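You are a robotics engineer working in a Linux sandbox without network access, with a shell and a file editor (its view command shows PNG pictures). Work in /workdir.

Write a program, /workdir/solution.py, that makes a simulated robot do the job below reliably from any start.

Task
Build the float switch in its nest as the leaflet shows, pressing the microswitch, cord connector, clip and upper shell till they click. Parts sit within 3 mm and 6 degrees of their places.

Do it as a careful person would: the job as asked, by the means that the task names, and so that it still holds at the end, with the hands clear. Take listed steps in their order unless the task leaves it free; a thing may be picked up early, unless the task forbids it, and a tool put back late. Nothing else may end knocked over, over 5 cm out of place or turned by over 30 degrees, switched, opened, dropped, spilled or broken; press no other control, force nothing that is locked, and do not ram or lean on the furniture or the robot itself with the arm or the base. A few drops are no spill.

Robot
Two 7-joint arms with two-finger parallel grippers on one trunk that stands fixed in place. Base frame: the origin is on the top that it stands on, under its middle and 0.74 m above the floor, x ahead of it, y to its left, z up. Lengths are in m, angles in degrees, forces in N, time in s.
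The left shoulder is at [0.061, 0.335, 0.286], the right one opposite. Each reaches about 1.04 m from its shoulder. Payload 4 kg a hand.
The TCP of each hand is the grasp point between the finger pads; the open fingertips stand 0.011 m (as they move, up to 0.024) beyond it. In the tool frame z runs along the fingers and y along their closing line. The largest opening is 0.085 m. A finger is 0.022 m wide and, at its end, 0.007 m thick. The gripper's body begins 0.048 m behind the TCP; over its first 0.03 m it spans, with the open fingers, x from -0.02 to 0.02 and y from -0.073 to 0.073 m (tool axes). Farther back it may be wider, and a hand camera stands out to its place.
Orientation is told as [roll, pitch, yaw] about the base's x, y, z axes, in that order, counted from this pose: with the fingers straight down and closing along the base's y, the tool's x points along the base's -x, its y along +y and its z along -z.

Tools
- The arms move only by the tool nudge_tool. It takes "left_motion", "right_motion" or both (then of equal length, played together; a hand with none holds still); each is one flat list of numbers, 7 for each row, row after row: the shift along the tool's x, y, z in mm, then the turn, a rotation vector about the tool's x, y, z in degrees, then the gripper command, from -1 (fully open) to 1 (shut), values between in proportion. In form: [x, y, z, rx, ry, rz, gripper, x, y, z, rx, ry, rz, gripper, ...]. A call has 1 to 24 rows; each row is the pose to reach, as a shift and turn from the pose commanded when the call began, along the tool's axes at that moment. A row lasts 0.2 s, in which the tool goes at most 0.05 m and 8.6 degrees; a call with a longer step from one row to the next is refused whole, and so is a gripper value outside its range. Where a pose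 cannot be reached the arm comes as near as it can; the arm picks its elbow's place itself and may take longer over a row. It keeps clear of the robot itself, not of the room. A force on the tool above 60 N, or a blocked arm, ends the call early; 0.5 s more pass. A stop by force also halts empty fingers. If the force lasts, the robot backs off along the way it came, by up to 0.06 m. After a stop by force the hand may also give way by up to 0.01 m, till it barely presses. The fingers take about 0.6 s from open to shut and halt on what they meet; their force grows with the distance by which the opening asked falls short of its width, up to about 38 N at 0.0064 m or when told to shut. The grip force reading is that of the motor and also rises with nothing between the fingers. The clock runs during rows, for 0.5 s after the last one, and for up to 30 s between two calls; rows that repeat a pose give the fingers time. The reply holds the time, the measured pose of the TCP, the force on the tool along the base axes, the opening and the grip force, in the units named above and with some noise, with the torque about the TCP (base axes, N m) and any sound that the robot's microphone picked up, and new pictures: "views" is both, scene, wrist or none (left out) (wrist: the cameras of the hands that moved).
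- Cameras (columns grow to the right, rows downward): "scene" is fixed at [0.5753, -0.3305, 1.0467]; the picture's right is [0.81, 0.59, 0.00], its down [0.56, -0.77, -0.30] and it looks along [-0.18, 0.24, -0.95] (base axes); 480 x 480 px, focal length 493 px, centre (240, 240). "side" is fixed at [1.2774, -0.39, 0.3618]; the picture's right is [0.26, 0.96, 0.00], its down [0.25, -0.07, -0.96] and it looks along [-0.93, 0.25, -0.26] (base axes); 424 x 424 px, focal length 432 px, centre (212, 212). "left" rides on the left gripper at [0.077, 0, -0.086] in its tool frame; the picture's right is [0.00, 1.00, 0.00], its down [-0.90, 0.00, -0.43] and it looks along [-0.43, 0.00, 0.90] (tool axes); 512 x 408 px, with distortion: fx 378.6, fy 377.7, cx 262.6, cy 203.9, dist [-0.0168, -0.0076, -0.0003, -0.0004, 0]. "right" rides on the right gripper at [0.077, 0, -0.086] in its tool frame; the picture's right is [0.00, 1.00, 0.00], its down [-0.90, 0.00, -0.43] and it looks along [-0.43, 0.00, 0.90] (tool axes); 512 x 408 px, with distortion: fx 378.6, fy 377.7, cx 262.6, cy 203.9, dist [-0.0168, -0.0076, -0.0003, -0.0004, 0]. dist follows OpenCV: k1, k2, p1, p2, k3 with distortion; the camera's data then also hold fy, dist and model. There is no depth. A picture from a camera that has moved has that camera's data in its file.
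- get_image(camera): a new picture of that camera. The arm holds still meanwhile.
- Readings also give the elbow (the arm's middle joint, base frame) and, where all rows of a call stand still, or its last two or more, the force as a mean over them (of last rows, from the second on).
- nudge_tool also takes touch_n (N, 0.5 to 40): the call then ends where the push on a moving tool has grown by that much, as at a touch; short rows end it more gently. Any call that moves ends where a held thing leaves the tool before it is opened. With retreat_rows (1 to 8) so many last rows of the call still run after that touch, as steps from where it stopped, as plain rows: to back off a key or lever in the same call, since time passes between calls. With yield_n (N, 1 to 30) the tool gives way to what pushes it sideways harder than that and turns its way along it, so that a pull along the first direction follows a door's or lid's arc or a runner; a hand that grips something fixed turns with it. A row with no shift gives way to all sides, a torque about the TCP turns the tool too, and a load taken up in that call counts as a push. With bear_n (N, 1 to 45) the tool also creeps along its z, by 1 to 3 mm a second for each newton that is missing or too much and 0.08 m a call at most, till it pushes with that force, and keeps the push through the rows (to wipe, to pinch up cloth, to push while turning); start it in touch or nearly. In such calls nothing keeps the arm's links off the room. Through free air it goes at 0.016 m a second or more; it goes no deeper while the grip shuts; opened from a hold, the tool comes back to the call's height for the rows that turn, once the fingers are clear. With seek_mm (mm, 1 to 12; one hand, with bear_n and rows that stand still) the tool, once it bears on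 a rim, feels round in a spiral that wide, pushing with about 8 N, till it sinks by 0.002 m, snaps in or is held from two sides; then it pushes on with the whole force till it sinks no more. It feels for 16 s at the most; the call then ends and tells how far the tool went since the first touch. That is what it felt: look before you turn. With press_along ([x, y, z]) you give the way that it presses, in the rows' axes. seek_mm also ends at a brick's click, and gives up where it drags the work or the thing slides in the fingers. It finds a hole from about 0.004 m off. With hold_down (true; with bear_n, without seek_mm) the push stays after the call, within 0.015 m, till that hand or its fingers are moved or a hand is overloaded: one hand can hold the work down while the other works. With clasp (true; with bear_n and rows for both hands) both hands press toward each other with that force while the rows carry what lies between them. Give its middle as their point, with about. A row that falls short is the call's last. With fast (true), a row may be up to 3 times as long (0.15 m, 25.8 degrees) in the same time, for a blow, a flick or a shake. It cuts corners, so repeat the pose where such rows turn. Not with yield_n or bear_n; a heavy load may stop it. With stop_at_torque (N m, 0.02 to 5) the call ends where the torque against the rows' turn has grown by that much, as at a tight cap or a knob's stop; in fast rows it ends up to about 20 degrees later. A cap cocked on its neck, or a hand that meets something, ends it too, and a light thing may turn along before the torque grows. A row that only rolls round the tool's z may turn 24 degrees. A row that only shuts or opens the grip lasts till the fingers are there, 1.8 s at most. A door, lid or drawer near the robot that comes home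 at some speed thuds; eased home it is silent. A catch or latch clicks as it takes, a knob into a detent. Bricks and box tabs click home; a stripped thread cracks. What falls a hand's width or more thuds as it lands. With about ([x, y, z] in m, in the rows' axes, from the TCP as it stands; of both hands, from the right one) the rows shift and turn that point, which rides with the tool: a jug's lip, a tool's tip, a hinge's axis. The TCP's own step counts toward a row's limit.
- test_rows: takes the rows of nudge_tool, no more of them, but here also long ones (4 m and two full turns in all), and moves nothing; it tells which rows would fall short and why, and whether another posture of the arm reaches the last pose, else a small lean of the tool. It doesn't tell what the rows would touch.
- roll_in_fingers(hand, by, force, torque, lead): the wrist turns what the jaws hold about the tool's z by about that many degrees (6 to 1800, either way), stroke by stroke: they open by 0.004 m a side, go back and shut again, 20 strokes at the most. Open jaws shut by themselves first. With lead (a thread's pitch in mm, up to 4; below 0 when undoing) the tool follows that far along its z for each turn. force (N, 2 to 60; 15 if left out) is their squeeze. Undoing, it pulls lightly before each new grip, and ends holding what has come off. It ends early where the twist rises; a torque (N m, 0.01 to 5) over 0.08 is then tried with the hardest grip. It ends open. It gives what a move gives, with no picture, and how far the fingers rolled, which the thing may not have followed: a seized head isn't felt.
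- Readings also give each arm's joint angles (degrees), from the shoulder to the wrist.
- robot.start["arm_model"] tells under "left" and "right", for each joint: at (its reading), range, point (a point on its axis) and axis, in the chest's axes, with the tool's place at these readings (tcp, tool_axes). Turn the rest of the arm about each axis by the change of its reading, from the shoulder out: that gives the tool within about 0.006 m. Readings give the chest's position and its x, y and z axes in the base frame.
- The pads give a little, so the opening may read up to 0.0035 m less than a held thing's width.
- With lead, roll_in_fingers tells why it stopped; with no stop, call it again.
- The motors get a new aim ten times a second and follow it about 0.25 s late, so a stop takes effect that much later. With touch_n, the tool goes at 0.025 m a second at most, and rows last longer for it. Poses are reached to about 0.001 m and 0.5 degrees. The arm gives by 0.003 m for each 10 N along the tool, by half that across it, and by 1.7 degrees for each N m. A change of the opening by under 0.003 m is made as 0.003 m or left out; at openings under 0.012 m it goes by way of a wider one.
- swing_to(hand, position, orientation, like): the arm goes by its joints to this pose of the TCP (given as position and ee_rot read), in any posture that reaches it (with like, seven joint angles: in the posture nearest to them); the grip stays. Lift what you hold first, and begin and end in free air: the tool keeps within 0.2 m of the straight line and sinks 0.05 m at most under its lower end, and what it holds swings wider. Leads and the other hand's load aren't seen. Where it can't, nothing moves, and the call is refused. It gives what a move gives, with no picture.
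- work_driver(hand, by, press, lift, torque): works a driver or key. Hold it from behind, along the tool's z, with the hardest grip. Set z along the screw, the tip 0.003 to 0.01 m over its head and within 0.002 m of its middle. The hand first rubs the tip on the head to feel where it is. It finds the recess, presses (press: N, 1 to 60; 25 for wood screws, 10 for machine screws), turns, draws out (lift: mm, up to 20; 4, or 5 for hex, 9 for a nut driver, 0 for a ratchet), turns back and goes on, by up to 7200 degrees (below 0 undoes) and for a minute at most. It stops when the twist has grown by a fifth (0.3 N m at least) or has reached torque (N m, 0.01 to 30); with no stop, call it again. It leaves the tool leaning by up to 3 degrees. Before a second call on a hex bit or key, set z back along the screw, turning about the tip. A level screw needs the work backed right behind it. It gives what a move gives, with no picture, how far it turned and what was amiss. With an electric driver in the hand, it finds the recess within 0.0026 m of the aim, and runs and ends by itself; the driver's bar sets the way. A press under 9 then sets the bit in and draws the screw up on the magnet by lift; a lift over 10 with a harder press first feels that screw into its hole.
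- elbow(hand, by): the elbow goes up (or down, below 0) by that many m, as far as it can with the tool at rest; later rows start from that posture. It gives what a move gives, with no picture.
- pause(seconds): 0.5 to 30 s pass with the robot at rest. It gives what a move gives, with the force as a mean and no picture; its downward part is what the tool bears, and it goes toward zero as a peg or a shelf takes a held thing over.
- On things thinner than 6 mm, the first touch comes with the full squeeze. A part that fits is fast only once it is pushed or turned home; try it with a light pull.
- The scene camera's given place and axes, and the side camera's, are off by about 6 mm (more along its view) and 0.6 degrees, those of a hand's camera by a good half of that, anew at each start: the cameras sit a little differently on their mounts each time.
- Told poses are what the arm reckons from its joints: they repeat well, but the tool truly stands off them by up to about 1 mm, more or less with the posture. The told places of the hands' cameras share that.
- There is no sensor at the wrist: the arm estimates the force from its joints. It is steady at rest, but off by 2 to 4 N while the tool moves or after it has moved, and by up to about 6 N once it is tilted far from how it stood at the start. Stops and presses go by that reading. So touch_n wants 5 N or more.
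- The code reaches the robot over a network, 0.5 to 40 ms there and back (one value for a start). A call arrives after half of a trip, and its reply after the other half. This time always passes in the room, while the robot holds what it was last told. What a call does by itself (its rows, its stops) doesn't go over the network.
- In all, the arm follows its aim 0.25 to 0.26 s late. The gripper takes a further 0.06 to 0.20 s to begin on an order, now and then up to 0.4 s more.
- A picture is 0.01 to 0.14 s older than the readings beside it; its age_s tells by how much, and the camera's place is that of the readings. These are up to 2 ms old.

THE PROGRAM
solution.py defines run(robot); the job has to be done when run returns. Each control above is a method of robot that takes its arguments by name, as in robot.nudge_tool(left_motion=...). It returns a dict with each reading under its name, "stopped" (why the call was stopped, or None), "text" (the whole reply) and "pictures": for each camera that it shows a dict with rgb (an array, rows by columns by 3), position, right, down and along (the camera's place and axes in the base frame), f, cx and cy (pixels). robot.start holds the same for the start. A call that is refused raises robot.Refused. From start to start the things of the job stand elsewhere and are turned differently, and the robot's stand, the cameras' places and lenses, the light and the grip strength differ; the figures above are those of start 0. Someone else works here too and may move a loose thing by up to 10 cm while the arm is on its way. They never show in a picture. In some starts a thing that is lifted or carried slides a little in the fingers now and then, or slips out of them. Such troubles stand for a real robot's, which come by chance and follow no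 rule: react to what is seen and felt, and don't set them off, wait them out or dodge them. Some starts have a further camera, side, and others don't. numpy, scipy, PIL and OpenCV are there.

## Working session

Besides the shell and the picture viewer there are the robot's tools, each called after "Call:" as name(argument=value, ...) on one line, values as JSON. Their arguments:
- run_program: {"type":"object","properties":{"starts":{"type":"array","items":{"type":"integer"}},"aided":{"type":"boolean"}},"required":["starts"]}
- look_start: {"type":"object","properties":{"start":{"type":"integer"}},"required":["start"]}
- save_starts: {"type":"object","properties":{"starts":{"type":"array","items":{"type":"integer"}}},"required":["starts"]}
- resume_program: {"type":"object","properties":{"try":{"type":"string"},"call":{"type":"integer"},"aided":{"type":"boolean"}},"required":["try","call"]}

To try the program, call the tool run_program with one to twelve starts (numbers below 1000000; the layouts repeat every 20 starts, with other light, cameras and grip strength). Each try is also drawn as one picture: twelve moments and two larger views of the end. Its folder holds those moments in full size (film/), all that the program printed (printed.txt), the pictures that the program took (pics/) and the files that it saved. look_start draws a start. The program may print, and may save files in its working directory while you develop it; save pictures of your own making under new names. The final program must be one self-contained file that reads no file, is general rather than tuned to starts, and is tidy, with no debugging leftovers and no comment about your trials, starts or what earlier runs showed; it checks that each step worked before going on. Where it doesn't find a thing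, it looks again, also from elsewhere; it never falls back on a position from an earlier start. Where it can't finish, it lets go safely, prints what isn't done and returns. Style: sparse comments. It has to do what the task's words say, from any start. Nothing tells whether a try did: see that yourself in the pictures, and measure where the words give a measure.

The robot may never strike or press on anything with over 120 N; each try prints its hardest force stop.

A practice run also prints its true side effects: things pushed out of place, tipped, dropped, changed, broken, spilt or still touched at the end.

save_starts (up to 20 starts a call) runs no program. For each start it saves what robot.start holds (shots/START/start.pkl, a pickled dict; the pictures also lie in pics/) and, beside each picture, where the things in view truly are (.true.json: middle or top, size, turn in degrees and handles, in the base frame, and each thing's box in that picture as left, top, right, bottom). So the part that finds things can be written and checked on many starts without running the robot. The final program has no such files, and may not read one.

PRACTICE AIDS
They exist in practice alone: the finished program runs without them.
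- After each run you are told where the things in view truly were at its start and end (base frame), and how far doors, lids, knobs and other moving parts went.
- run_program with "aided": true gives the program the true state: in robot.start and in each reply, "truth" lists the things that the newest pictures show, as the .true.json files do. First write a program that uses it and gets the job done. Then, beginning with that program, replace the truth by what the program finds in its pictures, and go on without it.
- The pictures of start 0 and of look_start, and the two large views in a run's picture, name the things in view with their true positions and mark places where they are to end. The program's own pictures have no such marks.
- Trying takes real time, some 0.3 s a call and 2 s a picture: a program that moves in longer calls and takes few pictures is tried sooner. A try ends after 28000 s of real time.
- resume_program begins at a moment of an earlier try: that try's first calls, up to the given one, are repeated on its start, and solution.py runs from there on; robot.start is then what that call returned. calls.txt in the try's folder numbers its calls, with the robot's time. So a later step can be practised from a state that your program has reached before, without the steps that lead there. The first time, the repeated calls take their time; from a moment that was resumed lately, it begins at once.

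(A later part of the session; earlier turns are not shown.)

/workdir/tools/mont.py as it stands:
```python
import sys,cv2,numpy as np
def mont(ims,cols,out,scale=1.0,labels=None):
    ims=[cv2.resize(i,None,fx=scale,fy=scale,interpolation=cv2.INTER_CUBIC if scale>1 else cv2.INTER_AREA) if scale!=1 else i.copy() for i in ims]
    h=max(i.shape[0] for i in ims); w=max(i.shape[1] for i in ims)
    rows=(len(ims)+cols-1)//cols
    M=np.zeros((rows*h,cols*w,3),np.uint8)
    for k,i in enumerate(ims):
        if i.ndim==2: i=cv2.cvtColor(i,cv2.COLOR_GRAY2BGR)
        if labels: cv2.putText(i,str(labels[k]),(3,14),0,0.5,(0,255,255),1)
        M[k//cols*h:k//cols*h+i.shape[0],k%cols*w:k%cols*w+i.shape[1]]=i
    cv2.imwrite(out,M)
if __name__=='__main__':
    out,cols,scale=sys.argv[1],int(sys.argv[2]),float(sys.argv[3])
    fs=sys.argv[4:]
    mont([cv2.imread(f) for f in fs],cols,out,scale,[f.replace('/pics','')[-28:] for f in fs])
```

```bash
cd /workdir && sed -n 129,200p runs/087_start194/notes.txt | cut -c1-250; cat src/30_view.py
```

```text
===== striker 291.9 176
recognise striker 0.862 (651.7 0.9 -0.0 | 0.0 0.0 91.8) colour 4.832
grasp (0, 0) True left width 0.018 lie None
track (651.6 0.5 -0.0 | 0.0 -0.0 91.7) 0.873
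track (651.6 0.8 -0.1 | 0.0 -0.0 91.4) 0.837
gripped (651.7 0.9 -0.0 | -0.0 -0.3 91.9) 0.842 width 0.018 in hand (0.1 0.0 -0.0 | 0.1 -0.2 0.5)
in hand (-0.0 -0.0 0.2 | -0.0 -0.5 0.1) kept 0.842 free 0.871 px 0.201 0.018
in hand (-0.4 -0.1 0.3 | 0.0 0.6 -0.1) kept 0.747 free 0.805 px 0.431 0.018
nest moved (0.1 -0.4 0.3 | 0.0 -0.0 0.0) 0.81 / lower shell (-0.6 -0.1 0.1 | -0.0 -0.0 -0.6) 0.83 / ball cage (0.1 -0.0 0.0 | 0.0 -0.0 -0.0) 0.80
hover error (-0.1 0.5 36.5 | -0.1 -0.2 0.0)
in hand (-0.6 -0.0 1.0 | 0.0 -0.1 -0.2) kept 0.756 free 0.791 px 0.251 0.018
nest moved (0.1 0.0 -0.2 | 0.0 -0.0 -0.0) 0.80 / lower shell (-0.6 -0.1 0.1 | -0.0 0.0 -0.5) 0.84 / ball cage (0.1 -0.1 0.0 | -0.0 -0.0 0.1) 0.73
hover error (-1.8 0.1 18.9 | -0.1 -0.2 -0.1)
in hand (-0.6 -0.1 0.9 | 0.0 0.2 -0.1) kept 0.677 free 0.719 px 0.287 0.018
down (0.6 -0.5 0.1 | -0.2 -0.2 -0.0) [ 0.6 -1.9  3.8] proud 0.185
nest moved (-0.2 0.1 0.1 | 0.0 -0.0 0.1) 0.79 / lower shell (-0.6 -0.1 0.1 | -0.0 -0.0 -0.6) 0.83 / ball cage (0.2 0.1 0.0 | 0.0 -0.0 -0.3) 0.81
built striker (0.8 -0.1 0.6 | 0.3 -0.9 -0.1) 0.822 TRUE c(2.8 -0.4 17.0) yaw -1 tilt 0 z [0.015, 0.035]
===== steel ball 324.0 198
recognise steel ball 0.348 (727.2 -236.1 -0.1 | 0.0 0.0 -176.9) colour 0.016
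grasp (0, 0) True right width 0.019 lie None
track (727.2 -236.2 -0.2 | -0.0 0.0 0.8) 0.371
track (726.0 -235.9 -0.2 | -0.0 -0.0 0.4) 0.354
gripped (725.9 -235.8 -0.2 | -0.0 -0.0 0.0) 0.205 width 0.019 in hand (-0.3 -0.0 -0.2 | 0.2 0.2 0.3)
in hand (-0.5 -0.0 -1.9 | -0.0 0.0 0.0) kept 0.314 free 0.44 px 2.586 0.019
SLID (-0.5 -0.0 -1.9 | -0.0 0.0 0.0) kept 0.314 free 0.44 px 2.586 TRUE c(222.6 -185.6 61.0) yaw -139 tilt 0 z [0.059, 0.078]
in hand (1.4 0.0 1.8 | 0.0 0.0 -0.0) kept 0.171 free 0.249 px 0.575 0.019
nest moved (0.7 -2.0 0.2 | -0.0 -0.0 -0.3) 0.70 / lower shell (-0.1 -0.1 -0.0 | -0.0 -0.0 -0.5) 0.60 / ball cage (0.3 0.2 0.0 | 0.0 0.0 -0.3) 0.67
hover error (-1.7 2.3 45.6 | 0.1 -0.1 0.5)
in hand (-2.5 0.1 0.8 | -0.0 -0.0 -0.0) kept 0.164 free 0.437 px 7.519 0.019
SLID (-2.5 0.1 0.8 | -0.0 -0.0 -0.0) kept 0.164 free 0.437 px 7.519 TRUE c(-20.0 2.5 43.9) yaw -140 tilt 0 z [0.042, 0.062]
nest moved (0.2 -0.2 -0.3 | 0.0 -0.0 0.1) 0.78 / lower shell (-0.2 -0.1 -0.0 | 0.0 0.0 -0.6) 0.65 / ball cage (0.4 0.1 0.0 | 0.0 0.0 -0.4) 0.65
hover error (-2.4 0.5 23.0 | 0.1 -0.2 0.1)
in hand (0.0 0.1 0.0 | -0.0 -0.0 0.0) kept 0.42 free 0.432 px 0.205 0.019
nest moved (-0.3 0.2 0.1 | 0.0 -0.0 -0.0) 0.76 / lower shell (-0.2 -0.0 -0.0 | -0.0 0.0 -0.6) 0.59 / ball cage (0.3 0.1 0.0 | 0.0 -0.0 -0.5) 0.64
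hover error (0.7 -0.6 22.2 | 0.1 -0.2 0.2)
in hand (-0.5 0.2 -0.4 | -0.0 -0.0 -0.0) kept 0.309 free 0.372 px 0.822 0.019
down (0.0 0.3 7.8 | 0.1 -0.1 0.3) [-0.4  0.6 -0.6] proud 7.796
nest moved (0.1 0.0 -0.0 | 0.0 -0.0 -0.0) 0.77 / lower shell (-0.1 -0.0 -0.0 | -0.0 -0.0 -0.4) 0.61 / ball cage (0.3 0.1 -0.0 | 0.0 -0.0 -0.4) 0.68
built steel ball (-0.0 0.0 -0.1 | 0.0 -0.1 -0.0) 0.29 TRUE c(-18.0 1.5 17.0) yaw -140 tilt 0 z [0.015, 0.034]
nest moved (0.1 0.3 0.3 | 0.0 -0.0 -0.1) 0.64 / lower shell (-0.7 0.1 -0.0 | 0.0 -0.0 -0.4) 0.73 / ball cage (0.2 0.2 0.0 | -0.0 -0.0 -0.4) 0.66
built steel ball (0.1 0.2 -0.1 | -0.0 0.1 -0.0) 0.171 TRUE c(-18.1 1.1 16.7) yaw -140 tilt 0 z [0.015, 0.034]
TROUBLE Trouble('the steel ball does not sit in its place') 361.7 225
===== steel ball 361.7 225
nest moved (0.2 -0.1 -0.1 | 0.0 -0.0 0.1) 0.66 / lower shell (-0.7 0.2 -0.0 | 0.0 -0.0 -0.5) 0.73 / ball cage (0.3 0.1 0.0 | 0.0 0.0 -0.4) 0.62
built steel ball (-0.1 0.3 -0.2 | -0.1 -0.0 0.0) 0.237 TRUE c(-18.3 1.2 16.8) yaw -140 tilt 0 z [0.015, 0.034]
askew (4.0 -0.7 2.9 | -0.0 0.0 -0.0) 0.409
guesses steel ball [2.36, 2.24, 1.79, 1.72, 1.64, 1.35, 1.35, 1.33]
astray steel ball score 3.639 share 0.356 [487.6 -51.2  28.3] yaw 0.0 lean 0.0 TRUE c(486.0 -50.0 25.0) yaw -140.0 tilt 0 z [0.015, 0.034]
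astray took 0.727 views 227 229
TROUBLE Trouble('no hand can get at the steel ball') 369.4 230
===== steel ball 369.4 230
nest moved (-0.1 -0.2 -0.5 | -0.0 -0.0 0.0) 0.82 / lower shell (-0.1 0.1 -0.0 | -0.0 -0.0 -0.4) 0.56 / ball cage (0.2 0.0 0.0 | 0.0 0.0 -0.4) 0.65
built steel ball (-0.2 -0.6 -0.0 | 0.1 0.2 0.0) 0.324 TRUE c(-18.2 1.4 17.2) yaw -140 tilt 0 z [0.015, 0.034]
nest moved (-0.0 0.4 0.4 | 0.0 -0.0 -0.1) 0.65 / lower shell (-0.6 0.1 -0.0 | 0.0 -0.0 -0.4) 0.74 / ball cage (0.2 0.1 0.0 | -0.0 -0.0 -0.6) 0.64
built steel ball (-0.3 -0.1 -0.0 | 0.1 -0.0 -0.0) 0.249 TRUE c(-18.2 1.0 16.8) yaw -140 tilt 0 z [0.015, 0.034]
askew (4.8 -1.8 3.0 | -0.0 -0.0 0.0) 0.428
guesses steel ball [2.66, 2.21, 1.69, 1.5, 1.25, 1.11, 0.81, 0.74]
astray steel ball score 2.441 share 0.244 [505.3 -51.3  60.9] yaw -0.0 lean 0.0 TRUE c(486.0 -50.0 25.0) yaw -140.0 tilt 0 z [0.015, 0.034]
astray took 0.955 views 230 235
grasp (0, 0) False right width 0.019 lie 0.0
track (506.7 -49.7 51.4 | 0.0 -0.0 -0.2) 0.406
track (503.6 -50.7 51.3 | 0.1 0.1 -0.1) 0.321
TROUBLE Trouble('the fingers did not close on the steel ball') 393.0 243
===== steel ball 393.0 243
nest moved (0.5 -0.4 -0.1 | -0.0 -0.0 0.1) 0.79 / lower shell (-0.4 0.1 -0.0 | -0.0 -0.0 -0.2) 0.61 / ball cage (0.1 0.1 0.0 | 0.0 0.0 -0.6) 0.62
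built steel ball (-0.0 -0.2 0.0 | 0.2 0.0 -0.0) 0.295 TRUE c(-18.7 1.5 17.0) yaw -140 tilt 0 z [0.015, 0.034]
askew (4.2 -1.1 3.1 | -0.0 0.0 0.0) 0.396
guesses steel ball [2.71, 1.97, 1.93, 1.77, 1.46, 1.05, 0.9, 0.89]
astray steel ball score 3.769 share 0.38 [486.9 -52.4  26.2] yaw 0.0 lean 0.0 TRUE c(486.0 -50.0 25.0) yaw -140.0 tilt 0 z [0.015, 0.034]
astray took 0.583 views 245 247
TROUBLE Trouble('no hand can get at the steel ball') 400.5 248
===== steel ball 400.5 248
# ---------------------------------------------------------------- pictures

FLAT = (4, 4, 0.5, 0.1, 0.1, 8)
CHANCE = 0.2


def log_colour(rgb):
    r, g, b = np.moveaxis(np.log(rgb + 8), -1, 0)
    return np.stack([(r + g + b) / 3, r - g, b - g], axis=-1).astype(np.float32)


def bench_colour(colours):
    """The bench is the greenest large surface in a picture."""
    if len(colours) < 50:
        return np.zeros(3, np.float32)
    grey = colours[:, 1] + colours[:, 2]
    bench = np.median(colours[grey <= np.percentile(grey, 50)], axis=0)
    off = np.linalg.norm(colours[:, 1:] - bench[1:], axis=1)
    return np.median(colours[off <= max(0.05, off.min())], axis=0)


def told_pose(picture):
    axes = np.array([picture['right'], picture['down'], picture['along']], float).T
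    return frame(Rotation.from_matrix(axes).as_matrix(), picture['position'])


class View:
    """A picture with its camera; a hand camera's pose follows its arm's calibration."""

    def __init__(self, picture, arm=None):
        self.told = shift(z=arm.lift) @ told_pose(picture) @ arm.stray if arm else told_pose(picture)
        self.arm, self.body = arm, None
        self.f = np.array([picture['f'], picture.get('fy', picture['f'])], float)
        self.c = np.array([picture['cx'], picture['cy']], float) - (0 if arm else 0.5)
        self.dist = np.array(picture.get('dist', np.zeros(5)), float)
        self.rgb = np.asarray(picture['rgb'])[..., :3].astype(np.float32)
        self.size = np.array(self.rgb.shape[1::-1])
        light = self.rgb.mean(2)
        r, g, b = self.rgb.transpose(2, 0, 1) / (light + 25)
        tint = cv2.GaussianBlur(np.dstack([r - g, (r + g) / 2 - b]), (0, 0), 0.9)
        shade = cv2.GaussianBlur(2 * np.sqrt((light + 25) / 130), (0, 0), 0.6)
        self.features = np.dstack([shade, 1.3 * tint[..., 0], 0.9 * tint[..., 1]])
        self.tool = self.told @ inv(CAMERA)
        self.fingers = finger_model(arm.width).faces(self.tool) if arm else np.zeros((0, 3, 3))

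    @property
    def pose(self):
        return self.told @ self.arm.mount if self.arm else self.told

    def oriented(self):
        """Saturated contrast across eight directions, spread by a pixel or two."""
        gx, gy = (cv2.Sobel(self.features, cv2.CV_32F, *d) / 8 for d in ((1, 0), (0, 1)))
        c = np.array([np.linalg.norm(gx * math.cos(a) + gy * math.sin(a), axis=2) for a in np.arange(8) * np.pi / 8])
        c = np.maximum(c - 0.5 * np.roll(c, 4, axis=0), 0)
        return np.array([cv2.GaussianBlur(cv2.dilate(m, np.ones((3, 3))), (0, 0), 0.8) for m in c / (c + 0.04)])

    def pixels(self, cam):
        x, y = (cam[..., :2] / np.maximum(cam[..., 2:], 0.01)).T
        k1, k2, p1, p2, k3 = self.dist
        r2 = np.minimum(x * x + y * y, 1.5)
        s = 1 + r2 * (k1 + r2 * (k2 + r2 * k3))
        bent = np.array([x * s + 2 * p1 * x * y + p2 * (r2 + 2 * x * x),
                         y * s + 2 * p2 * x * y + p1 * (r2 + 2 * y * y)])
        return bent.T * self.f + self.c

    def project(self, pts):
        return self.pixels(apply(inv(self.pose), pts))

    def ground(self, uv, z=0.0):
        """Where the rays through pixels meet a level plane."""
        K = np.array([[self.f[0], 0, self.c[0]], [0, self.f[1], self.c[1]], [0, 0, 1]])
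        xy = cv2.undistortPoints(np.array(uv, float).reshape(-1, 1, 2), K, self.dist)[:, 0]
        T = self.pose
        rays = np.c_[xy, np.ones(len(xy))] @ T[:3, :3].T
        return (T[:3, 3] + rays * ((z - T[2, 3]) / np.minimum(rays[:, 2:], -0.01))).reshape(*np.shape(uv)[:-1], 3)

    def inside(self, uv, margin=0):
        return np.all((uv >= margin) & (uv <= self.size - 1 - margin), axis=-1)

    def covered(self, spheres=(), faces=()):
        """A mask of the pixels behind the fingers, some spheres and some triangles."""
        mask = np.zeros(self.size[::-1], np.uint8)
        for *centre, radius in spheres:
            x, y, z = apply(inv(self.pose), centre)
            if z > radius and math.hypot(x, y) < 1.2 * z:
                u, v = self.project([centre])[0]
                cv2.circle(mask, (int(u), int(v)), int(self.f[0] * radius * math.hypot(x, y, z) / z ** 2), 1, -1)
        triangles = np.vstack([self.fingers, *faces])
        cam = apply(inv(self.pose), triangles.reshape(-1, 3))
        uv = np.clip(self.pixels(cam), -3000, 3000).reshape(-1, 3, 2)
        for corners in uv[(cam[:, 2].reshape(-1, 3) > 0.01).all(1)]:
            cv2.fillConvexPoly(mask, np.round(corners).astype(np.int32), 1)
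        return cv2.dilate(mask, np.ones((3, 3))).astype(np.float32)

    def sample(self, image, uv):
        flat = uv.reshape(-1, uv.shape[-2], 2).astype(np.float32)
        out = cv2.remap(image, flat[..., 0], flat[..., 1], cv2.INTER_LINEAR, borderMode=cv2.BORDER_REPLICATE)
        return out.reshape(uv.shape[:-1] + image.shape[2:])


class Edges:
    """A model's visible edge points in one view, with the picture's contrast across each."""
    STEP = 0.5

    def __init__(self, view, model, T, reach, others=(), spacing=3.5):
        self.view, self.reach = view, reach
        eye = view.pose[:3, 3]
        local_eye = apply(inv(T), eye)
        self.scale = np.linalg.norm(local_eye - model.middle) / view.f[0]
        local, along = model.outline(local_eye, spacing * self.scale)
        pts = apply(T, local)
        uv = view.project(pts)
        tangent = unit(view.project(apply(T, local + 1e-4 * along)) - uv)
        normal = tangent[:, ::-1] * [1, -1]
        keep = view.inside(uv, 4) & ~hidden(eye, pts, model.faces(T))
        cover = np.vstack([view.fingers, *others])
        if len(cover) and keep.any():
            across = normal @ view.pose[:3, :2].T * 2.5 * self.scale
            lifted = pts + unit(eye - pts) * 0.001
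            keep &= ~(hidden(eye, lifted + across, cover) | hidden(eye, lifted - across, cover))
        self.local, self.uv, self.normal, tangent = local[keep], uv[keep], normal[keep], tangent[keep]
        self.offsets = np.arange(-reach - 1, reach + 1.01, self.STEP)
        self.contrast = np.zeros((len(self.uv), len(self.offsets)))
        if reach and len(self.uv):
            spots = self.uv[:, None] + self.offsets[None, :, None] * self.normal[:, None]
            profile = np.mean([view.sample(view.features, spots + k * tangent[:, None])
                               for k in (-1.5, -0.5, 0.5, 1.5)], axis=0)
            self.contrast[:, 1:-1] = np.linalg.norm(profile[:, 2:] - profile[:, :-2], axis=2)

    def cells(self):
        """The direction, row and column of each point in the view's oriented contrast."""
        u, v = np.round(self.uv).astype(int).T
        return np.round(np.arctan2(self.normal[:, 1], self.normal[:, 0]) * 8 / np.pi).astype(int) % 8, v, u

    def moved(self, T):
        """How far each point lies along its normal at another pose, in pixels."""
        return ((self.view.project(apply(T, self.local)) - self.uv) * self.normal).sum(1)

    def match(self, spread):
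        """The offset of the likeliest contrast peak for each point, and its weight."""
        c = self.contrast
        peak = np.zeros(c.shape, bool)
        peak[:, 2:-2] = (c[:, 2:-2] >= c[:, 1:-3]) & (c[:, 2:-2] > c[:, 3:-1])
        merit = peak * c / (c + 0.1) * np.exp(-0.5 * (self.offsets / spread) ** 2)
        k = np.clip(merit.argmax(1), 1, c.shape[1] - 2)
        i = np.arange(len(c))
        a, b, e = c[i, k - 1], c[i, k], c[i, k + 1]
        fine = np.clip(0.5 * (a - e) / np.minimum(a - 2 * b + e, -1e-6), -0.5, 0.5)
        return self.offsets[k] + fine * self.STEP, (merit[i, k] > 0) * b ** 2 / (b ** 2 + 0.04 ** 2)


def fit(views, model, T, sigma, anchor=None, others=(), spreads=(3, 2, 1.3, 1, 0.8)):
    """The pose near T that lays a model's edges on the pictures' edges, and the share of them found.

    sigma is how far T may be off (mm and degrees) along and about the anchor's axes.
    """
    anchor = T if anchor is None else anchor
    scale = np.r_[np.multiply(sigma[:3], MM), np.radians(sigma[3:])]
    x, found = np.zeros(6), [0.0]

    def at(x):
        return anchor @ twist(x * scale) @ inv(anchor) @ T

    for spread in spreads:
        H, b, found = np.eye(6), -x, []
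        for view in views:
            edges = Edges(view, model, at(x), int(2 * spread + 2), others)
            if len(edges.uv) > 5:
                d, w = edges.match(spread)
                found += list(w * np.exp(-0.5 * (d / 0.7) ** 2))
                w = w / (1 + (d / (0.6 * spread)) ** 2) ** 2
                J = np.array([edges.moved(at(x + 0.01 * u)) for u in np.eye(6)]) / 0.01
                H, b = H + (J * w) @ J.T, b + J @ (w * d)
        x = x + np.linalg.solve(H, b)
    return at(x), float(np.sum(found) / max(len(found), 25))


def matches(view, model, poses, reach, others=(), level=True):
    """Slides each pose over the picture by up to reach (m), level or square to the view; its best score and place."""
    eye = view.pose[:3, 3]
    r = int(np.clip(reach * view.f[0] / np.linalg.norm(eye - poses[0][:3, 3]), 2, 70))
    windows = np.lib.stride_tricks.sliding_window_view(
        np.pad(view.oriented, ((0, 0), (r, r), (r, r))), (2 * r + 1, 2 * r + 1), axis=(1, 2))
    for T in poses:
        edges = Edges(view, model, T, 0, others, spacing=3 + np.ptp(model.vertices) / 0.04)
        if len(edges.uv) < 8:
            yield -math.inf, T
            continue
        score = (windows[edges.cells()].sum(0) - CHANCE * len(edges.uv)) / math.sqrt(len(edges.uv))
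        best = np.array(np.unravel_index(score.argmax(), score.shape))[::-1] - r
        middle = apply(T, model.middle)
        if level:
            by = view.ground(view.project(middle[None]) + best, middle[2])[0] - middle
        else:
            by = view.pose[:3, :2] @ (best / view.f) * ((middle - eye) @ view.pose[:3, 2])
        yield float(score.max()), shift(*by) @ T


def ranked(hits):
    return sorted(hits, key=lambda hit: -hit[0])


def refine(view, model, T, reach, sigma, others=(), yaws=(0,)):
    """Short searches about a pose, each followed by a fit with sigma along the base's axes; the best of them."""
    hits = matches(view, model, [shift(*T[:3, 3]) @ turn(z=a) @ frame(T[:3, :3]) for a in yaws], reach, others)
    return best_of(fit([view], model, T, sigma, shift(*T[:3, 3]), others) for _, T in hits)


def best_of(results):
    return max(results, key=lambda result: result[1])


def backward(view, part, T, share, others=()):
    """Whether a picture shows a part rather the other way round than in a pose that has some share of its edges."""
    _, turned = fit([view], part.model, T @ part.half_turn, (1.5,) * 6, others=others)
    return len(part.turns) == 1 and turned > share + 0.04


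def sift(view, part, bench, known):
    """The view with only the edges that lie near a part's colour and belong to no known model."""
    colour = part.round | (part.mismatch(log_colour(cv2.GaussianBlur(view.rgb, (0, 0), 1)) - bench) < 25)
    taken = np.zeros(view.oriented.shape, bool)
    for model, T in known:
        taken[Edges(view, model, T, 0, spacing=1).cells()] = True
    sifted = copy.copy(view)
    sifted.oriented = (view.oriented * ndimage.maximum_filter(colour, 7)
                       * ~ndimage.maximum_filter(taken, (3, 5, 5), mode='wrap'))
    return sifted


def stereo(views, model, poses, reach):
    """Each pose moved to where two views agree on it, with its score."""
    eyes = np.array([view.pose[:3, 3] for view in views])
    for (first, A), (second, B) in zip(*(matches(view, model, poses, reach, level=False) for view in views)):
        rays = unit([apply(A, model.middle), apply(B, model.middle)] - eyes)
        a, b = eyes + np.linalg.lstsq(rays.T * [1, -1], eyes[1] - eyes[0], rcond=None)[0][:, None] * rays
        miss = max(0, np.linalg.norm(a - b) / MM - 2)
        yield first + second - miss / 2, shift(*(a + b) / 2 - apply(A, model.middle)) @ A


def tumble(views, part, middle):
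    """Poses of a part with its middle near a point, turned anyhow, that two views agree on; the best first."""
    model, rng = part.model, np.random.default_rng(0)
    turns = [T[:3, :3] for T in part.lies()] + list(Rotation.random(1500 * part.small, rng).as_matrix())
    hits = ranked(stereo(views, model, [frame(R, middle - R @ model.middle) for R in turns], 0.016))
    for spread in np.radians([] if part.round else [9, 6, 3]):
        parents = part.distinct(hits, 12, 15)
        poses = [T @ shift(*model.middle) @ twist(np.r_[0, 0, 0, rng.normal(0, spread, 3)]) @ shift(*-model.middle)
                 for T in parents for _ in range(25)]
        hits = ranked(stereo(views, model, parents + poses, 0.005))
    return part.distinct(hits, 6, 15)


def settle(views, part, T, others):
    """Fits a part that may lie anyhow."""
    sigma = (2, 2, 2) + (0.01 if part.round else 5,) * 3
    return fit(views, part.model, T, sigma, shift(*apply(T, part.model.middle)), others)


def agreement(views, model, T, others):
    """How much some views speak for a pose, and the share of its edges that they show; each may be a little off."""
    counts = [len(Edges(view, model, T, 0, others).uv) for view in views]
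    shares = [fit([view], model, T, (1, 1, 0.2, 0.1, 0.1, 0.1), shift(*T[:3, 3]), others)[1] for view in views]
    return np.subtract(shares, CHANCE / 2) @ np.sqrt(counts), np.mean(shares)


def surface_colour(view, model, T, others):
    """The mean colour of a picture where a model would show."""
    faces, eye = model.faces(T), view.pose[:3, 3]
    pts = np.einsum('kc,fcx->kfx', 0.2 + 0.4 * np.eye(3), faces).reshape(-1, 3)
    areas = np.tile(np.cross(faces[:, 1] - faces[:, 0], faces[:, 2] - faces[:, 0]), (3, 1))
    uv = view.project(pts)
    seen = view.inside(uv) & ~hidden(eye, pts, np.vstack([view.fingers, *others]))
    weights = np.maximum((areas * (eye - pts)).sum(1), 0) * seen
    return weights @ log_colour(view.sample(view.rgb, uv)) / (weights.sum() + 1e-15)


def print_shows(view, T):
    """Above zero if the top of a microswitch in some pose shows its white print, below if it is plain."""
    if unit(view.pose[:3, 3] - T[:3, 3]) @ T[:3, 2] < 0.25:
        return 0
    patches = (np.array(list(itertools.product(range(-6, -1), ys, [10.3]))) * MM
               for ys in (range(-4, 5), (-10, -9, -8, 8, 9, 10)))
    middle, sides = (view.sample(view.rgb, view.project(apply(T, patch))).mean() for patch in patches)
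    return math.log((middle + 8) / (sides + 8)) - 0.12
```

```bash
cd /workdir && cat src/20_mesh.py; cat tools/calls_m.py; cat tools/x1.py; cat tools/dbg.py | head -120
```

```text
# ---------------------------------------------------------------- shapes (mm)

def loft(rings, closed=False):
    """Vertices and faces of a solid through rings of points that run anticlockwise."""
    rings = np.asarray(rings, float)
    m, n = rings.shape[:2]
    faces = [[k * n + i, k * n + (i + 1) % n, (k + 1) % m * n + (i + 1) % n, (k + 1) % m * n + i]
             for k in range(m if closed else m - 1) for i in range(n)]
    if not closed:
        faces += [list(range(n))[::-1], list(range((m - 1) * n, m * n))]
    return rings.reshape(-1, 3), faces


def level(outline, z):
    return np.c_[outline, np.full(len(outline), z)]


def oblong(x0, x1, y0, y1):
    return np.array([(x0, y0), (x1, y0), (x1, y1), (x0, y1)], float)


def box(x0, x1, y0, y1, z0, z1):
    outline = oblong(x0, x1, *sorted((y0, y1)))
    return loft([level(outline, z0), level(outline, z1)])


def circle(x, y, r, n=16):
    a = np.arange(n) * 2 * np.pi / n
    return np.c_[x + r * np.cos(a), y + r * np.sin(a)]


def rounded_box(x0, x1, y0, y1, z0, z1, r):
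    a = np.radians(np.arange(4) * 30)
    corners = oblong(x0 + r, x1 - r, y0 + r, y1 - r)

    def outline(s):
        return np.vstack([c + s * np.c_[np.cos(a + (k + 2) * np.pi / 2), np.sin(a + (k + 2) * np.pi / 2)]
                          for k, c in enumerate(corners)])
    return loft([level(outline(max(r * np.sin(t), 0.01)), z0 + r - r * np.cos(t)) for t in a]
                + [level(outline(max(r * np.cos(t), 0.01)), z1 - r + r * np.sin(t)) for t in a])


def egg(shape, grow=0.0, notch=0.0):
    """Outline round two circles, from the narrow end; with a notch it is left open there."""
    xa, ra, xb, rb = shape
    flank = math.acos((ra - rb) / (xb - xa))
    ra, rb = ra + grow, rb + grow
    small = np.linspace(math.asin(notch / rb) if notch else flank / 15, flank, 8)
    large = np.linspace(flank, 2 * np.pi - flank, 25)
    upper = np.c_[xb + rb * np.cos(small), rb * np.sin(small)]
    return np.vstack([upper, np.c_[xa + ra * np.cos(large), ra * np.sin(large)], upper[::-1] * [1, -1]])


def wall(shape, profile, notch=0.0):
    """A profile of (outward offset, height) swept along an egg."""
    rings = np.array([level(egg(shape, g, notch), z) for g, z in profile])
    return loft(rings.transpose(1, 0, 2)[:, ::-1], closed=not notch)


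class Model:
    """The faces and edges of some solids; no edge shows at the height of a seam between them."""

    def __init__(self, solids, seam=math.inf):
        vertices, triangles, edges, normals = [], [], [], []
        for v, faces in solids:
            first, sides = sum(map(len, vertices)), {}
            vertices.append(v * MM)
            for f in faces:
                normal = unit(np.cross(v[f], np.roll(v[f], -1, axis=0)).sum(0))
                triangles += [(first + f[0], first + a, first + b) for a, b in zip(f[1:], f[2:])]
                for a, b in zip(f, f[1:] + f[:1]):
                    sides.setdefault((first + min(a, b), first + max(a, b)), []).append(normal)
            edges += list(sides)
            normals += list(sides.values())
        self.vertices, self.triangles = np.vstack(vertices), np.array(triangles)
        shown = (self.vertices[np.array(edges), 2] != seam * MM).any(1)
        self.edges, self.normals = np.array(edges)[shown], np.array(normals)[shown]
        self.sharp = (self.normals[:, 0] * self.normals[:, 1]).sum(1) < 0.8
        self.low, self.high = self.vertices.min(0), self.vertices.max(0)
        self.middle = (self.low + self.high) / 2

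    def faces(self, T):
        return apply(T, self.vertices)[self.triangles]

    def resting(self, T):
        """It turned as in a pose, but with its middle over the origin and its lowest point at that level."""
        T = frame(T[:3, :3]) @ shift(*-self.middle)
        return shift(z=-apply(T, self.vertices)[:, 2].min()) @ T

    def lies(self):
        """The poses in which it can rest on a level top."""
        planes = ConvexHull(self.vertices).equations
        normals, heights = planes[:, :3], -planes @ np.r_[self.middle, 1]
        overhang = (heights[:, None] * normals @ normals.T - heights).max(1)
        found = []
        for k in np.argsort(heights):
            if overhang[k] < 0.0003 and heights[k] < 0.025 and all(T[2, :3] @ normals[k] > -0.99 for T in found):
                side = unit(np.cross(normals[k], [1, 2, 3]))
                found.append(self.resting(np.array([side, np.cross(side, normals[k]), -normals[k]])))
        return found

    def outline(self, eye, spacing):
        """Points along the creases and outlines that face the eye, and their directions."""
        a, b = self.vertices[self.edges.T]
        front = np.einsum('eki,ei->ek', self.normals, eye - a) > 0
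        live = np.flatnonzero((front[:, 0] != front[:, 1]) | (self.sharp & front.all(1)))
        seen = np.linalg.norm(np.cross(b - a, unit(eye - a))[live], axis=1)
        counts = np.round(seen / spacing + 0.1).astype(int)
        index = np.repeat(live, counts)
        share = np.concatenate([(np.arange(n) + 0.5) / n for n in counts] + [[]])
        return a[index] + share[:, None] * (b - a)[index], unit(b - a)[index]


class MirrorBall(Model):
    """A polished ball shows its outline and, more clearly, the horizon that it mirrors."""

    def __init__(self, radius):
        self.radius = radius * MM
        super().__init__([loft([level(circle(0, 0, radius * math.sin(a), 12), radius * (1 - math.cos(a)))
                                for a in np.linspace(0.1, np.pi - 0.1, 9)])])

    def outline(self, eye, spacing):
        sight = unit(eye - self.middle)
        side = unit(np.cross(sight, [0.1, 1, 0]))
        ring = circle(0, 0, 1, max(12, int(5 * self.radius / spacing)))
        curves = [ring @ [side, np.cross(sight, side)], unit(sight + level(ring, -0.03))]
        along = [unit(np.roll(c, -1, axis=0) - np.roll(c, 1, axis=0)) for c in curves]
        return self.middle + self.radius * np.vstack(curves), np.vstack(along)


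def hidden(eye, pts, faces, slack=0.0004):
    """Which points have a face between them and the eye."""
    a, b, c = (faces - eye).transpose(1, 0, 2)
    normal = np.cross(b - a, c - a)
    offset = (normal * a).sum(1)
    near = offset < 0
    a, b, c, normal, offset = (x[near] for x in (a, b, c, normal, offset))
    reach = np.linalg.norm(pts - eye, axis=1)
    rays = (pts - eye) / reach[:, None]
    inside = (rays @ np.cross(a, b).T < 0) & (rays @ np.cross(b, c).T < 0) & (rays @ np.cross(c, a).T < 0)
    return (inside & ((rays @ normal.T) * (reach - slack)[:, None] < offset)).any(1)

# calls_m.py run out scale cols x0 x1 y0 y1 call...
import sys,pickle,glob,cv2,numpy as np
sys.path.insert(0,'/workdir/tools')
from mont import mont
d=glob.glob('/workdir/runs/%s*'%sys.argv[1])[0]
start,log=pickle.load(open(d+'/log.pkl','rb'))
x0,x1,y0,y1=map(int,sys.argv[5:9])
ims=[];L=[]
for c in map(int,sys.argv[9:]):
    k,a,o=log[c-1]
    p=list(o['pictures'].values())[0]
    im=cv2.cvtColor(p['rgb'],cv2.COLOR_RGB2BGR)[y0:y1,x0:x1]
    ims.append((255*(im/255.)**0.75).astype(np.uint8)); L.append(c)
mont(ims,int(sys.argv[4]),sys.argv[2],float(sys.argv[3]),L)
REPLAY=('070_start183',151)
_feel=Arm.feel; _once=[1]
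def feel(arm,*poses):
    if arm.load and arm.load.part.name=='striker' and _once:
        _once.pop(); poses=[shift(*(-0.002*arm.cell.nest[:3,0]))@T for T in poses]
    return _feel(arm,*poses)
Arm.feel=feel


import pickle, time as _time
np.set_printoptions(precision=4, suppress=True, linewidth=170)
def note(*a):
    line = ' '.join(str(round(float(x), 3) if isinstance(x, (float, np.floating)) else x) for x in a)
    with open('notes.txt', 'a') as f: f.write(line + '\n')
    if line.startswith(('TROUBLE no click', 'END')): print(line[:110], flush=True)
def pose_text(T):
    return '(%.1f %.1f %.1f | %.1f %.1f %.1f)' % (*T[:3, 3] * 1000, *Rotation.from_matrix(T[:3, :3]).as_euler('xyz', degrees=True))
_TRUTH = {}
VERBOSE = False
def truth_text(cell, p):
    t = _TRUTH.get(p.name.replace('clip', 'cage clip'))
    if not t: return ''
    c = apply(inv(cell.nest @ SEAT), t['centre']) * 1000
    return 'TRUE c(%.1f %.1f %.1f) yaw %.0f tilt %s z %s' % (*c, wrap(t['yaw'] - heading(cell.nest)), t['tilt'], t['foot_top_z'])
def truth_world(p):
    t = _TRUTH.get(p.name.replace('clip', 'cage clip'))
    return '' if not t else 'TRUE c(%.1f %.1f %.1f) yaw %s tilt %s z %s' % (*np.multiply(t['centre'], 1000), t['yaw'], t['tilt'], t['foot_top_z'])
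_KEYS = ('hardest press', 'stops so far', 'time', 'left_', 'right_', 'left joints', 'right joints', 'chest', 'picture', 'truth')
def trace(cell, name, a):
    extra = [l for l in cell.last['text'].split('\n') if l and not l.startswith(_KEYS)]
    if extra: note('   [%s t=%.1f]' % (name, cell.last['time']), ' / '.join(extra)[:400])
_run = run
_CASES = []
_astray = Cell.recognise_astray
def _spy_astray(cell, view, part):
    case = dict(part=part.name, first=len(cell.robot.log) - 1, nest=cell.nest, leaflet=cell.leaflet, side=view.arm.side,
                parts={p.name: (p.pose, p.spot) for p in cell.parts}, built=[p.name for p in cell.built], mount=view.arm.mount)
    t0 = _time.process_time()
    T = _astray(cell, view, part)
    case.update(second=len(cell.robot.log) - 1, found=T, truth=_TRUTH.get(part.name.replace('clip', 'cage clip')))
    note('astray took', _time.process_time() - t0, 'views', case['first'], case['second'])
    _CASES.append(case)
    return T
Cell.recognise_astray = _spy_astray
REPLAY = None
class _Spy:
    def __init__(s, robot):
        s.r = robot; s.start = robot.start; s.Refused = robot.Refused; s.log = []; s.old = []
        if REPLAY:
            import glob
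            s.start, old = pickle.load(open(glob.glob('/workdir/runs/' + REPLAY[0])[0] + '/log.pkl', 'rb'))
            s.old = old[:REPLAY[1]]
    def __getattr__(s, k):
        def f(**a):
            if len(s.log) < len(s.old):
                k0, a0, o = s.old[len(s.log)]
                if k0 != k: raise SystemExit('replay diverged at %d: %s / %s' % (len(s.log), k0, k))
                if len(s.log) == len(s.old) - 1: note('>>>>> LIVE')
            else:
                o = getattr(s.r, k)(**a)
            for t in o.get('truth', []) or []: _TRUTH[t['name']] = t
            s.log.append((k, a, o))
            return o
        return f
def run(robot):
    spy = _Spy(robot); t0 = _time.time()
    try:
        _run(spy)
    finally:
        note('END sim time', max([o.get('time', 0) for _, _, o in spy.log] + [0]), 'calls', len(spy.log), 'real', round(_time.time() - t0))
        pickle.dump(_CASES, open('cases.pkl', 'wb'))
        pickle.dump((dict(spy.start), spy.log), open('log.pkl', 'wb'))
```

```bash
cd /workdir && sed -n 198,228p runs/087_start194/calls.txt | cut -c1-150; cat tools/tline.py; python3 tools/tline.py 087_start194 198 2>&1 | head -30 | cut -c1-220
```

```text
198 324.0 s get_image
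199 327.6 s swing_to
200 331.5 s swing_to
201 331.5 s get_image
202 332.8 s swing_to
203 333.9 s nudge_tool
204 333.9 s get_image
205 336.7 s nudge_tool
206 336.7 s get_image
207 339.3 s nudge_tool
208 340.6 s nudge_tool
209 340.6 s get_image
210 342.0 s nudge_tool
211 342.0 s get_image
212 344.9 s swing_to
213 344.9 s get_image
214 347.1 s nudge_tool
215 347.1 s get_image
216 348.5 s nudge_tool
217 348.5 s get_image
218 349.8 s nudge_tool
219 353.8 s nudge_tool
220 353.8 s get_image
221 355.1 s nudge_tool
222 356.2 s nudge_tool
223 356.2 s get_image
224 361.7 s swing_to
225 361.7 s get_image
226 362.9 s nudge_tool
227 363.8 s swing_to
228 363.8 s get_image
import pickle,numpy as np,sys,glob
s,log=pickle.load(open(glob.glob('/workdir/runs/%s*'%sys.argv[1])[0]+'/log.pkl','rb'))
last=None
for i,(k,a,o) in enumerate(log):
    t={t['name']:t for t in o.get('truth') or []}
    if t and i>=int(sys.argv[2]):
        row=' '.join('%s %d/%d/%d%s'%(n[-5:],*np.round(np.array(t[n]['centre'])*1000),'^%d'%t[n]['tilt'] if t[n]['tilt'] and 'ball' not in n[-4:] else '') for n in ('lower shell','ball cage','striker','steel ball','cage clip','upper shell') if n in t)
        if row!=last: print(i+1,k,row,o.get('left_contact_force'),o.get('right_contact_force'))
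        last=row
199 swing_to shell 502/-50/17  cage 485/-50/20 riker 506/-50/25  ball 726/-235/10  clip 375/62/8 shell 754/-21/14 [-1.8, 0.1, -0.8] [-0.1, 2.5, -0.4]
210 nudge_tool shell 502/-50/17  cage 485/-50/20 riker 506/-50/25  ball 726/-235/69  clip 375/62/8 shell 754/-21/14 [-1.9, 0.0, -0.7] [0.6, 2.3, 0.2]
212 swing_to shell 502/-50/17  cage 485/-50/20 riker 506/-50/25  ball 482/-47/75  clip 375/62/8 shell 754/-21/14 [-1.9, 0.0, -0.7] [1.1, 2.3, 1.2]
214 nudge_tool shell 502/-50/17  cage 485/-50/20 riker 506/-50/25  ball 484/-49/52  clip 375/62/8 shell 754/-21/14 [-1.9, 0.0, -0.7] [-0.2, 0.8, 1.2]
216 nudge_tool shell 502/-50/17  cage 485/-50/20 riker 506/-50/25  ball 487/-50/51  clip 375/62/8 shell 754/-21/14 [-1.9, 0.0, -0.7] [-0.1, 1.3, -0.1]
218 nudge_tool shell 502/-50/17  cage 485/-50/20 riker 506/-50/25  ball 486/-50/51  clip 375/62/8 shell 754/-21/14 [-1.9, 0.0, -0.7] [0.1, 0.7, 0.0]
219 nudge_tool shell 502/-50/17  cage 485/-50/20 riker 506/-50/25  ball 486/-50/37  clip 375/62/8 shell 754/-21/14 [-1.9, 0.0, -0.7] [-0.4, 0.6, -0.6]
221 nudge_tool shell 502/-50/17  cage 485/-50/20 riker 506/-50/25  ball 486/-50/25  clip 375/62/8 shell 754/-21/14 [-1.9, 0.0, -0.7] [-0.3, 0.6, -0.4]
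288 nudge_tool shell 502/-50/16  cage 486/-49/20 riker 508/-50/25  ball 491/-49/24  clip 375/62/8 shell 754/-21/14 [-1.7, 0.1, -0.7] [0.5, 1.9, 4.9]
289 nudge_tool shell 502/-50/17  cage 485/-51/20 riker 507/-51/25  ball 490/-50/24  clip 375/62/8 shell 754/-21/14 [-1.7, 0.1, -0.8] [0.3, 2.5, -0.2]
```

```bash
cd /workdir && python3 tools/calls_m.py 087_start194 /tmp/m.png 2 3 140 400 120 360 209 211 213 215 217 220
```

```text
(no output)
```

View /tmp/m.png

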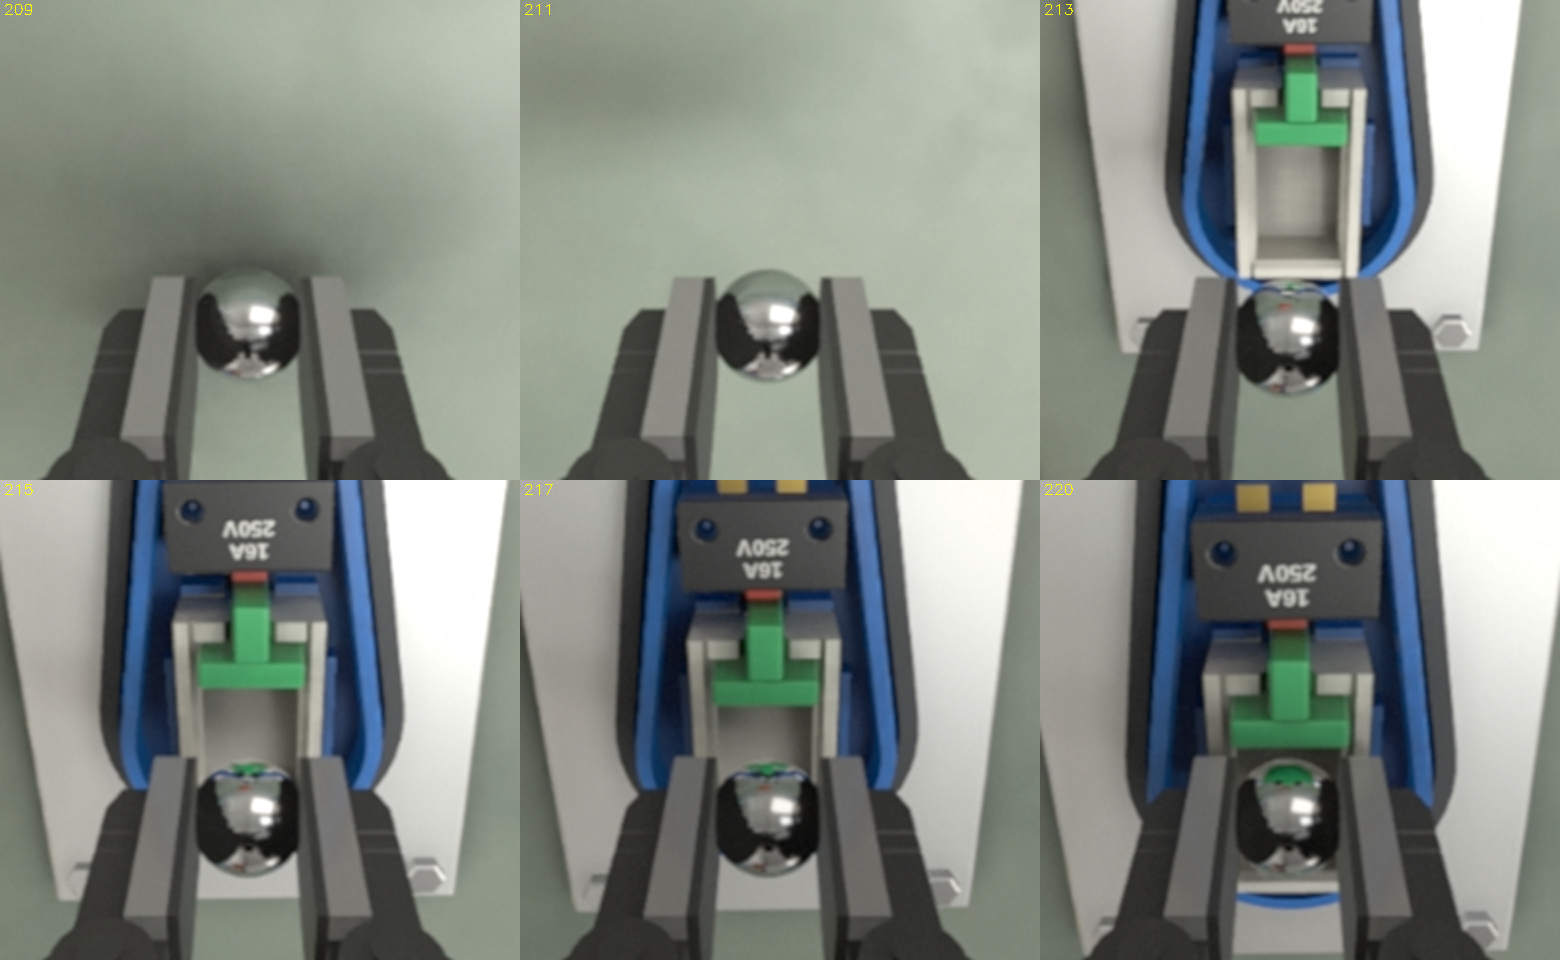

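```bash
cd /workdir && cat tools/up.py; python3 tools/up.py "upper shell" 087 | cut -c1-200
```

```text
import glob,re,sys,collections
name=sys.argv[1]
for b in sys.argv[2:]:
    for d in sorted(glob.glob('/workdir/runs/%s_*'%b)):
        try: L=open(d+'/notes.txt').read().splitlines()
        except: continue
        part=None; downs=[]; slid=0; side=''; built=''; gr=''; first=''
        for l in L:
            if l.startswith('====='): part=l[6:].rsplit(' ',2)[0]
            if part!=name: continue
            if l.startswith('grasp'): side=re.search(r'(left|right)',l)[1]; slid=0; first=''
            if l.startswith('gripped'): gr=l.split('in hand ')[1]; gz=l.split()[3]
            if l.startswith('in hand') and not first: first=l[8:].split(' kept')[0]
            if l.startswith('SLID') and not downs: slid+=1
            if l.startswith('down'): downs.append(l[5:].split(' [')[0])
            if l.startswith('built'): built=re.search(r'\(.*\)',l)[0]
        if downs: print(d.split('/')[-1][:3],d.split('start')[-1].rjust(3),side[0],'z',gz.rjust(4),'slid',slid,'n',len(downs),'first',first.ljust(36),downs[0].ljust(36),'built',built)
087 184 r z  0.4 slid 3 n 4 first (0.6 0.1 -0.2 | 0.0 -1.3 0.1)        (-0.3 0.1 5.3 | 0.1 -2.7 0.1)        built (-0.1 0.2 1.3 | -0.4 -1.0 -0.1) 0.83 TRUE c(-0.1 1.0 26.0)
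087 185 l z  0.5 slid 1 n 1 first (0.4 0.1 -0.0 | -0.0 -1.0 0.4)       (0.0 -0.0 1.5 | 0.1 -0.1 0.0)        built (0.3 -0.2 1.4 | 0.2 -0.8 0.1) 0.772 TRUE c(0.2 1.4 26.1)
087 186 r z  0.9 slid 0 n 1 first (0.4 0.0 -0.1 | -0.0 -0.7 0.2)       (0.5 0.2 2.2 | -0.1 -0.1 -0.1)       built (0.6 0.4 1.7 | 0.0 -0.9 0.3) 0.924 TRUE c(-1.3 1.2 25.5)
087 187 r z  0.5 slid 0 n 17 first (0.6 -0.0 -0.3 | 0.0 -1.1 -0.0)      (0.2 0.3 4.0 | 0.0 -2.7 0.1)         built (0.2 0.1 1.5 | -0.4 -0.9 0.1) 0.911 TRUE c(-2.1 -0.7 25.9)
087 188 r z  0.3 slid 0 n 1 first (0.1 0.1 0.1 | 0.0 -0.4 0.2)         (-0.0 0.5 1.8 | -0.0 0.2 0.2)        built (0.1 0.6 2.0 | 0.1 -0.5 0.3) 0.957 TRUE c(-1.4 0.2 26.0)
087 189 r z  1.0 slid 0 n 1 first (0.3 -0.1 -0.9 | 0.0 -0.0 -0.3)      (0.7 0.5 2.4 | 0.1 -0.4 0.1)         built (-0.2 -0.1 2.4 | -0.8 -0.9 -0.1) 0.776 TRUE c(-1.5 -0.6 25.8)
087 190 r z  1.0 slid 0 n 1 first (0.3 0.0 0.0 | -0.1 -0.6 0.1)        (0.2 0.1 1.9 | 0.1 -0.1 -0.1)        built (0.1 -0.0 1.7 | 0.3 -0.2 -0.2) 0.775 TRUE c(-1.1 0.5 26.2)
087 191 l z  0.5 slid 0 n 1 first (0.2 0.1 -0.0 | -0.0 -0.4 0.2)       (-0.0 -0.2 2.0 | -0.0 0.1 0.1)       built (-0.1 -0.2 1.9 | 0.0 -0.5 0.2) 0.956 TRUE c(-1.7 -0.1 26.0)
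087 192 r z  0.4 slid 1 n 2 first (0.2 0.3 -0.9 | -0.0 0.4 0.5)        (0.6 0.2 5.7 | 0.1 -4.3 -0.3)        built (0.1 0.4 1.5 | 0.3 -1.0 0.1) 0.906 TRUE c(-1.4 -1.1 26.4)
087 193 r z  1.2 slid 1 n 1 first (0.4 0.1 -0.4 | -0.0 -0.8 0.2)       (0.5 -0.2 1.7 | -0.0 -0.3 0.1)       built (0.5 -0.1 1.6 | 0.4 -1.1 -0.1) 0.885 TRUE c(-0.0 -2.3 25.5)
087 195 l z  0.6 slid 0 n 1 first (0.4 -0.3 -0.7 | 0.0 -0.1 -0.5)      (0.3 -0.4 2.4 | -0.0 -0.2 -0.1)      built (0.2 -0.4 1.8 | 0.3 -0.1 0.3) 0.759 TRUE c(-0.6 -0.7 26.0)
```

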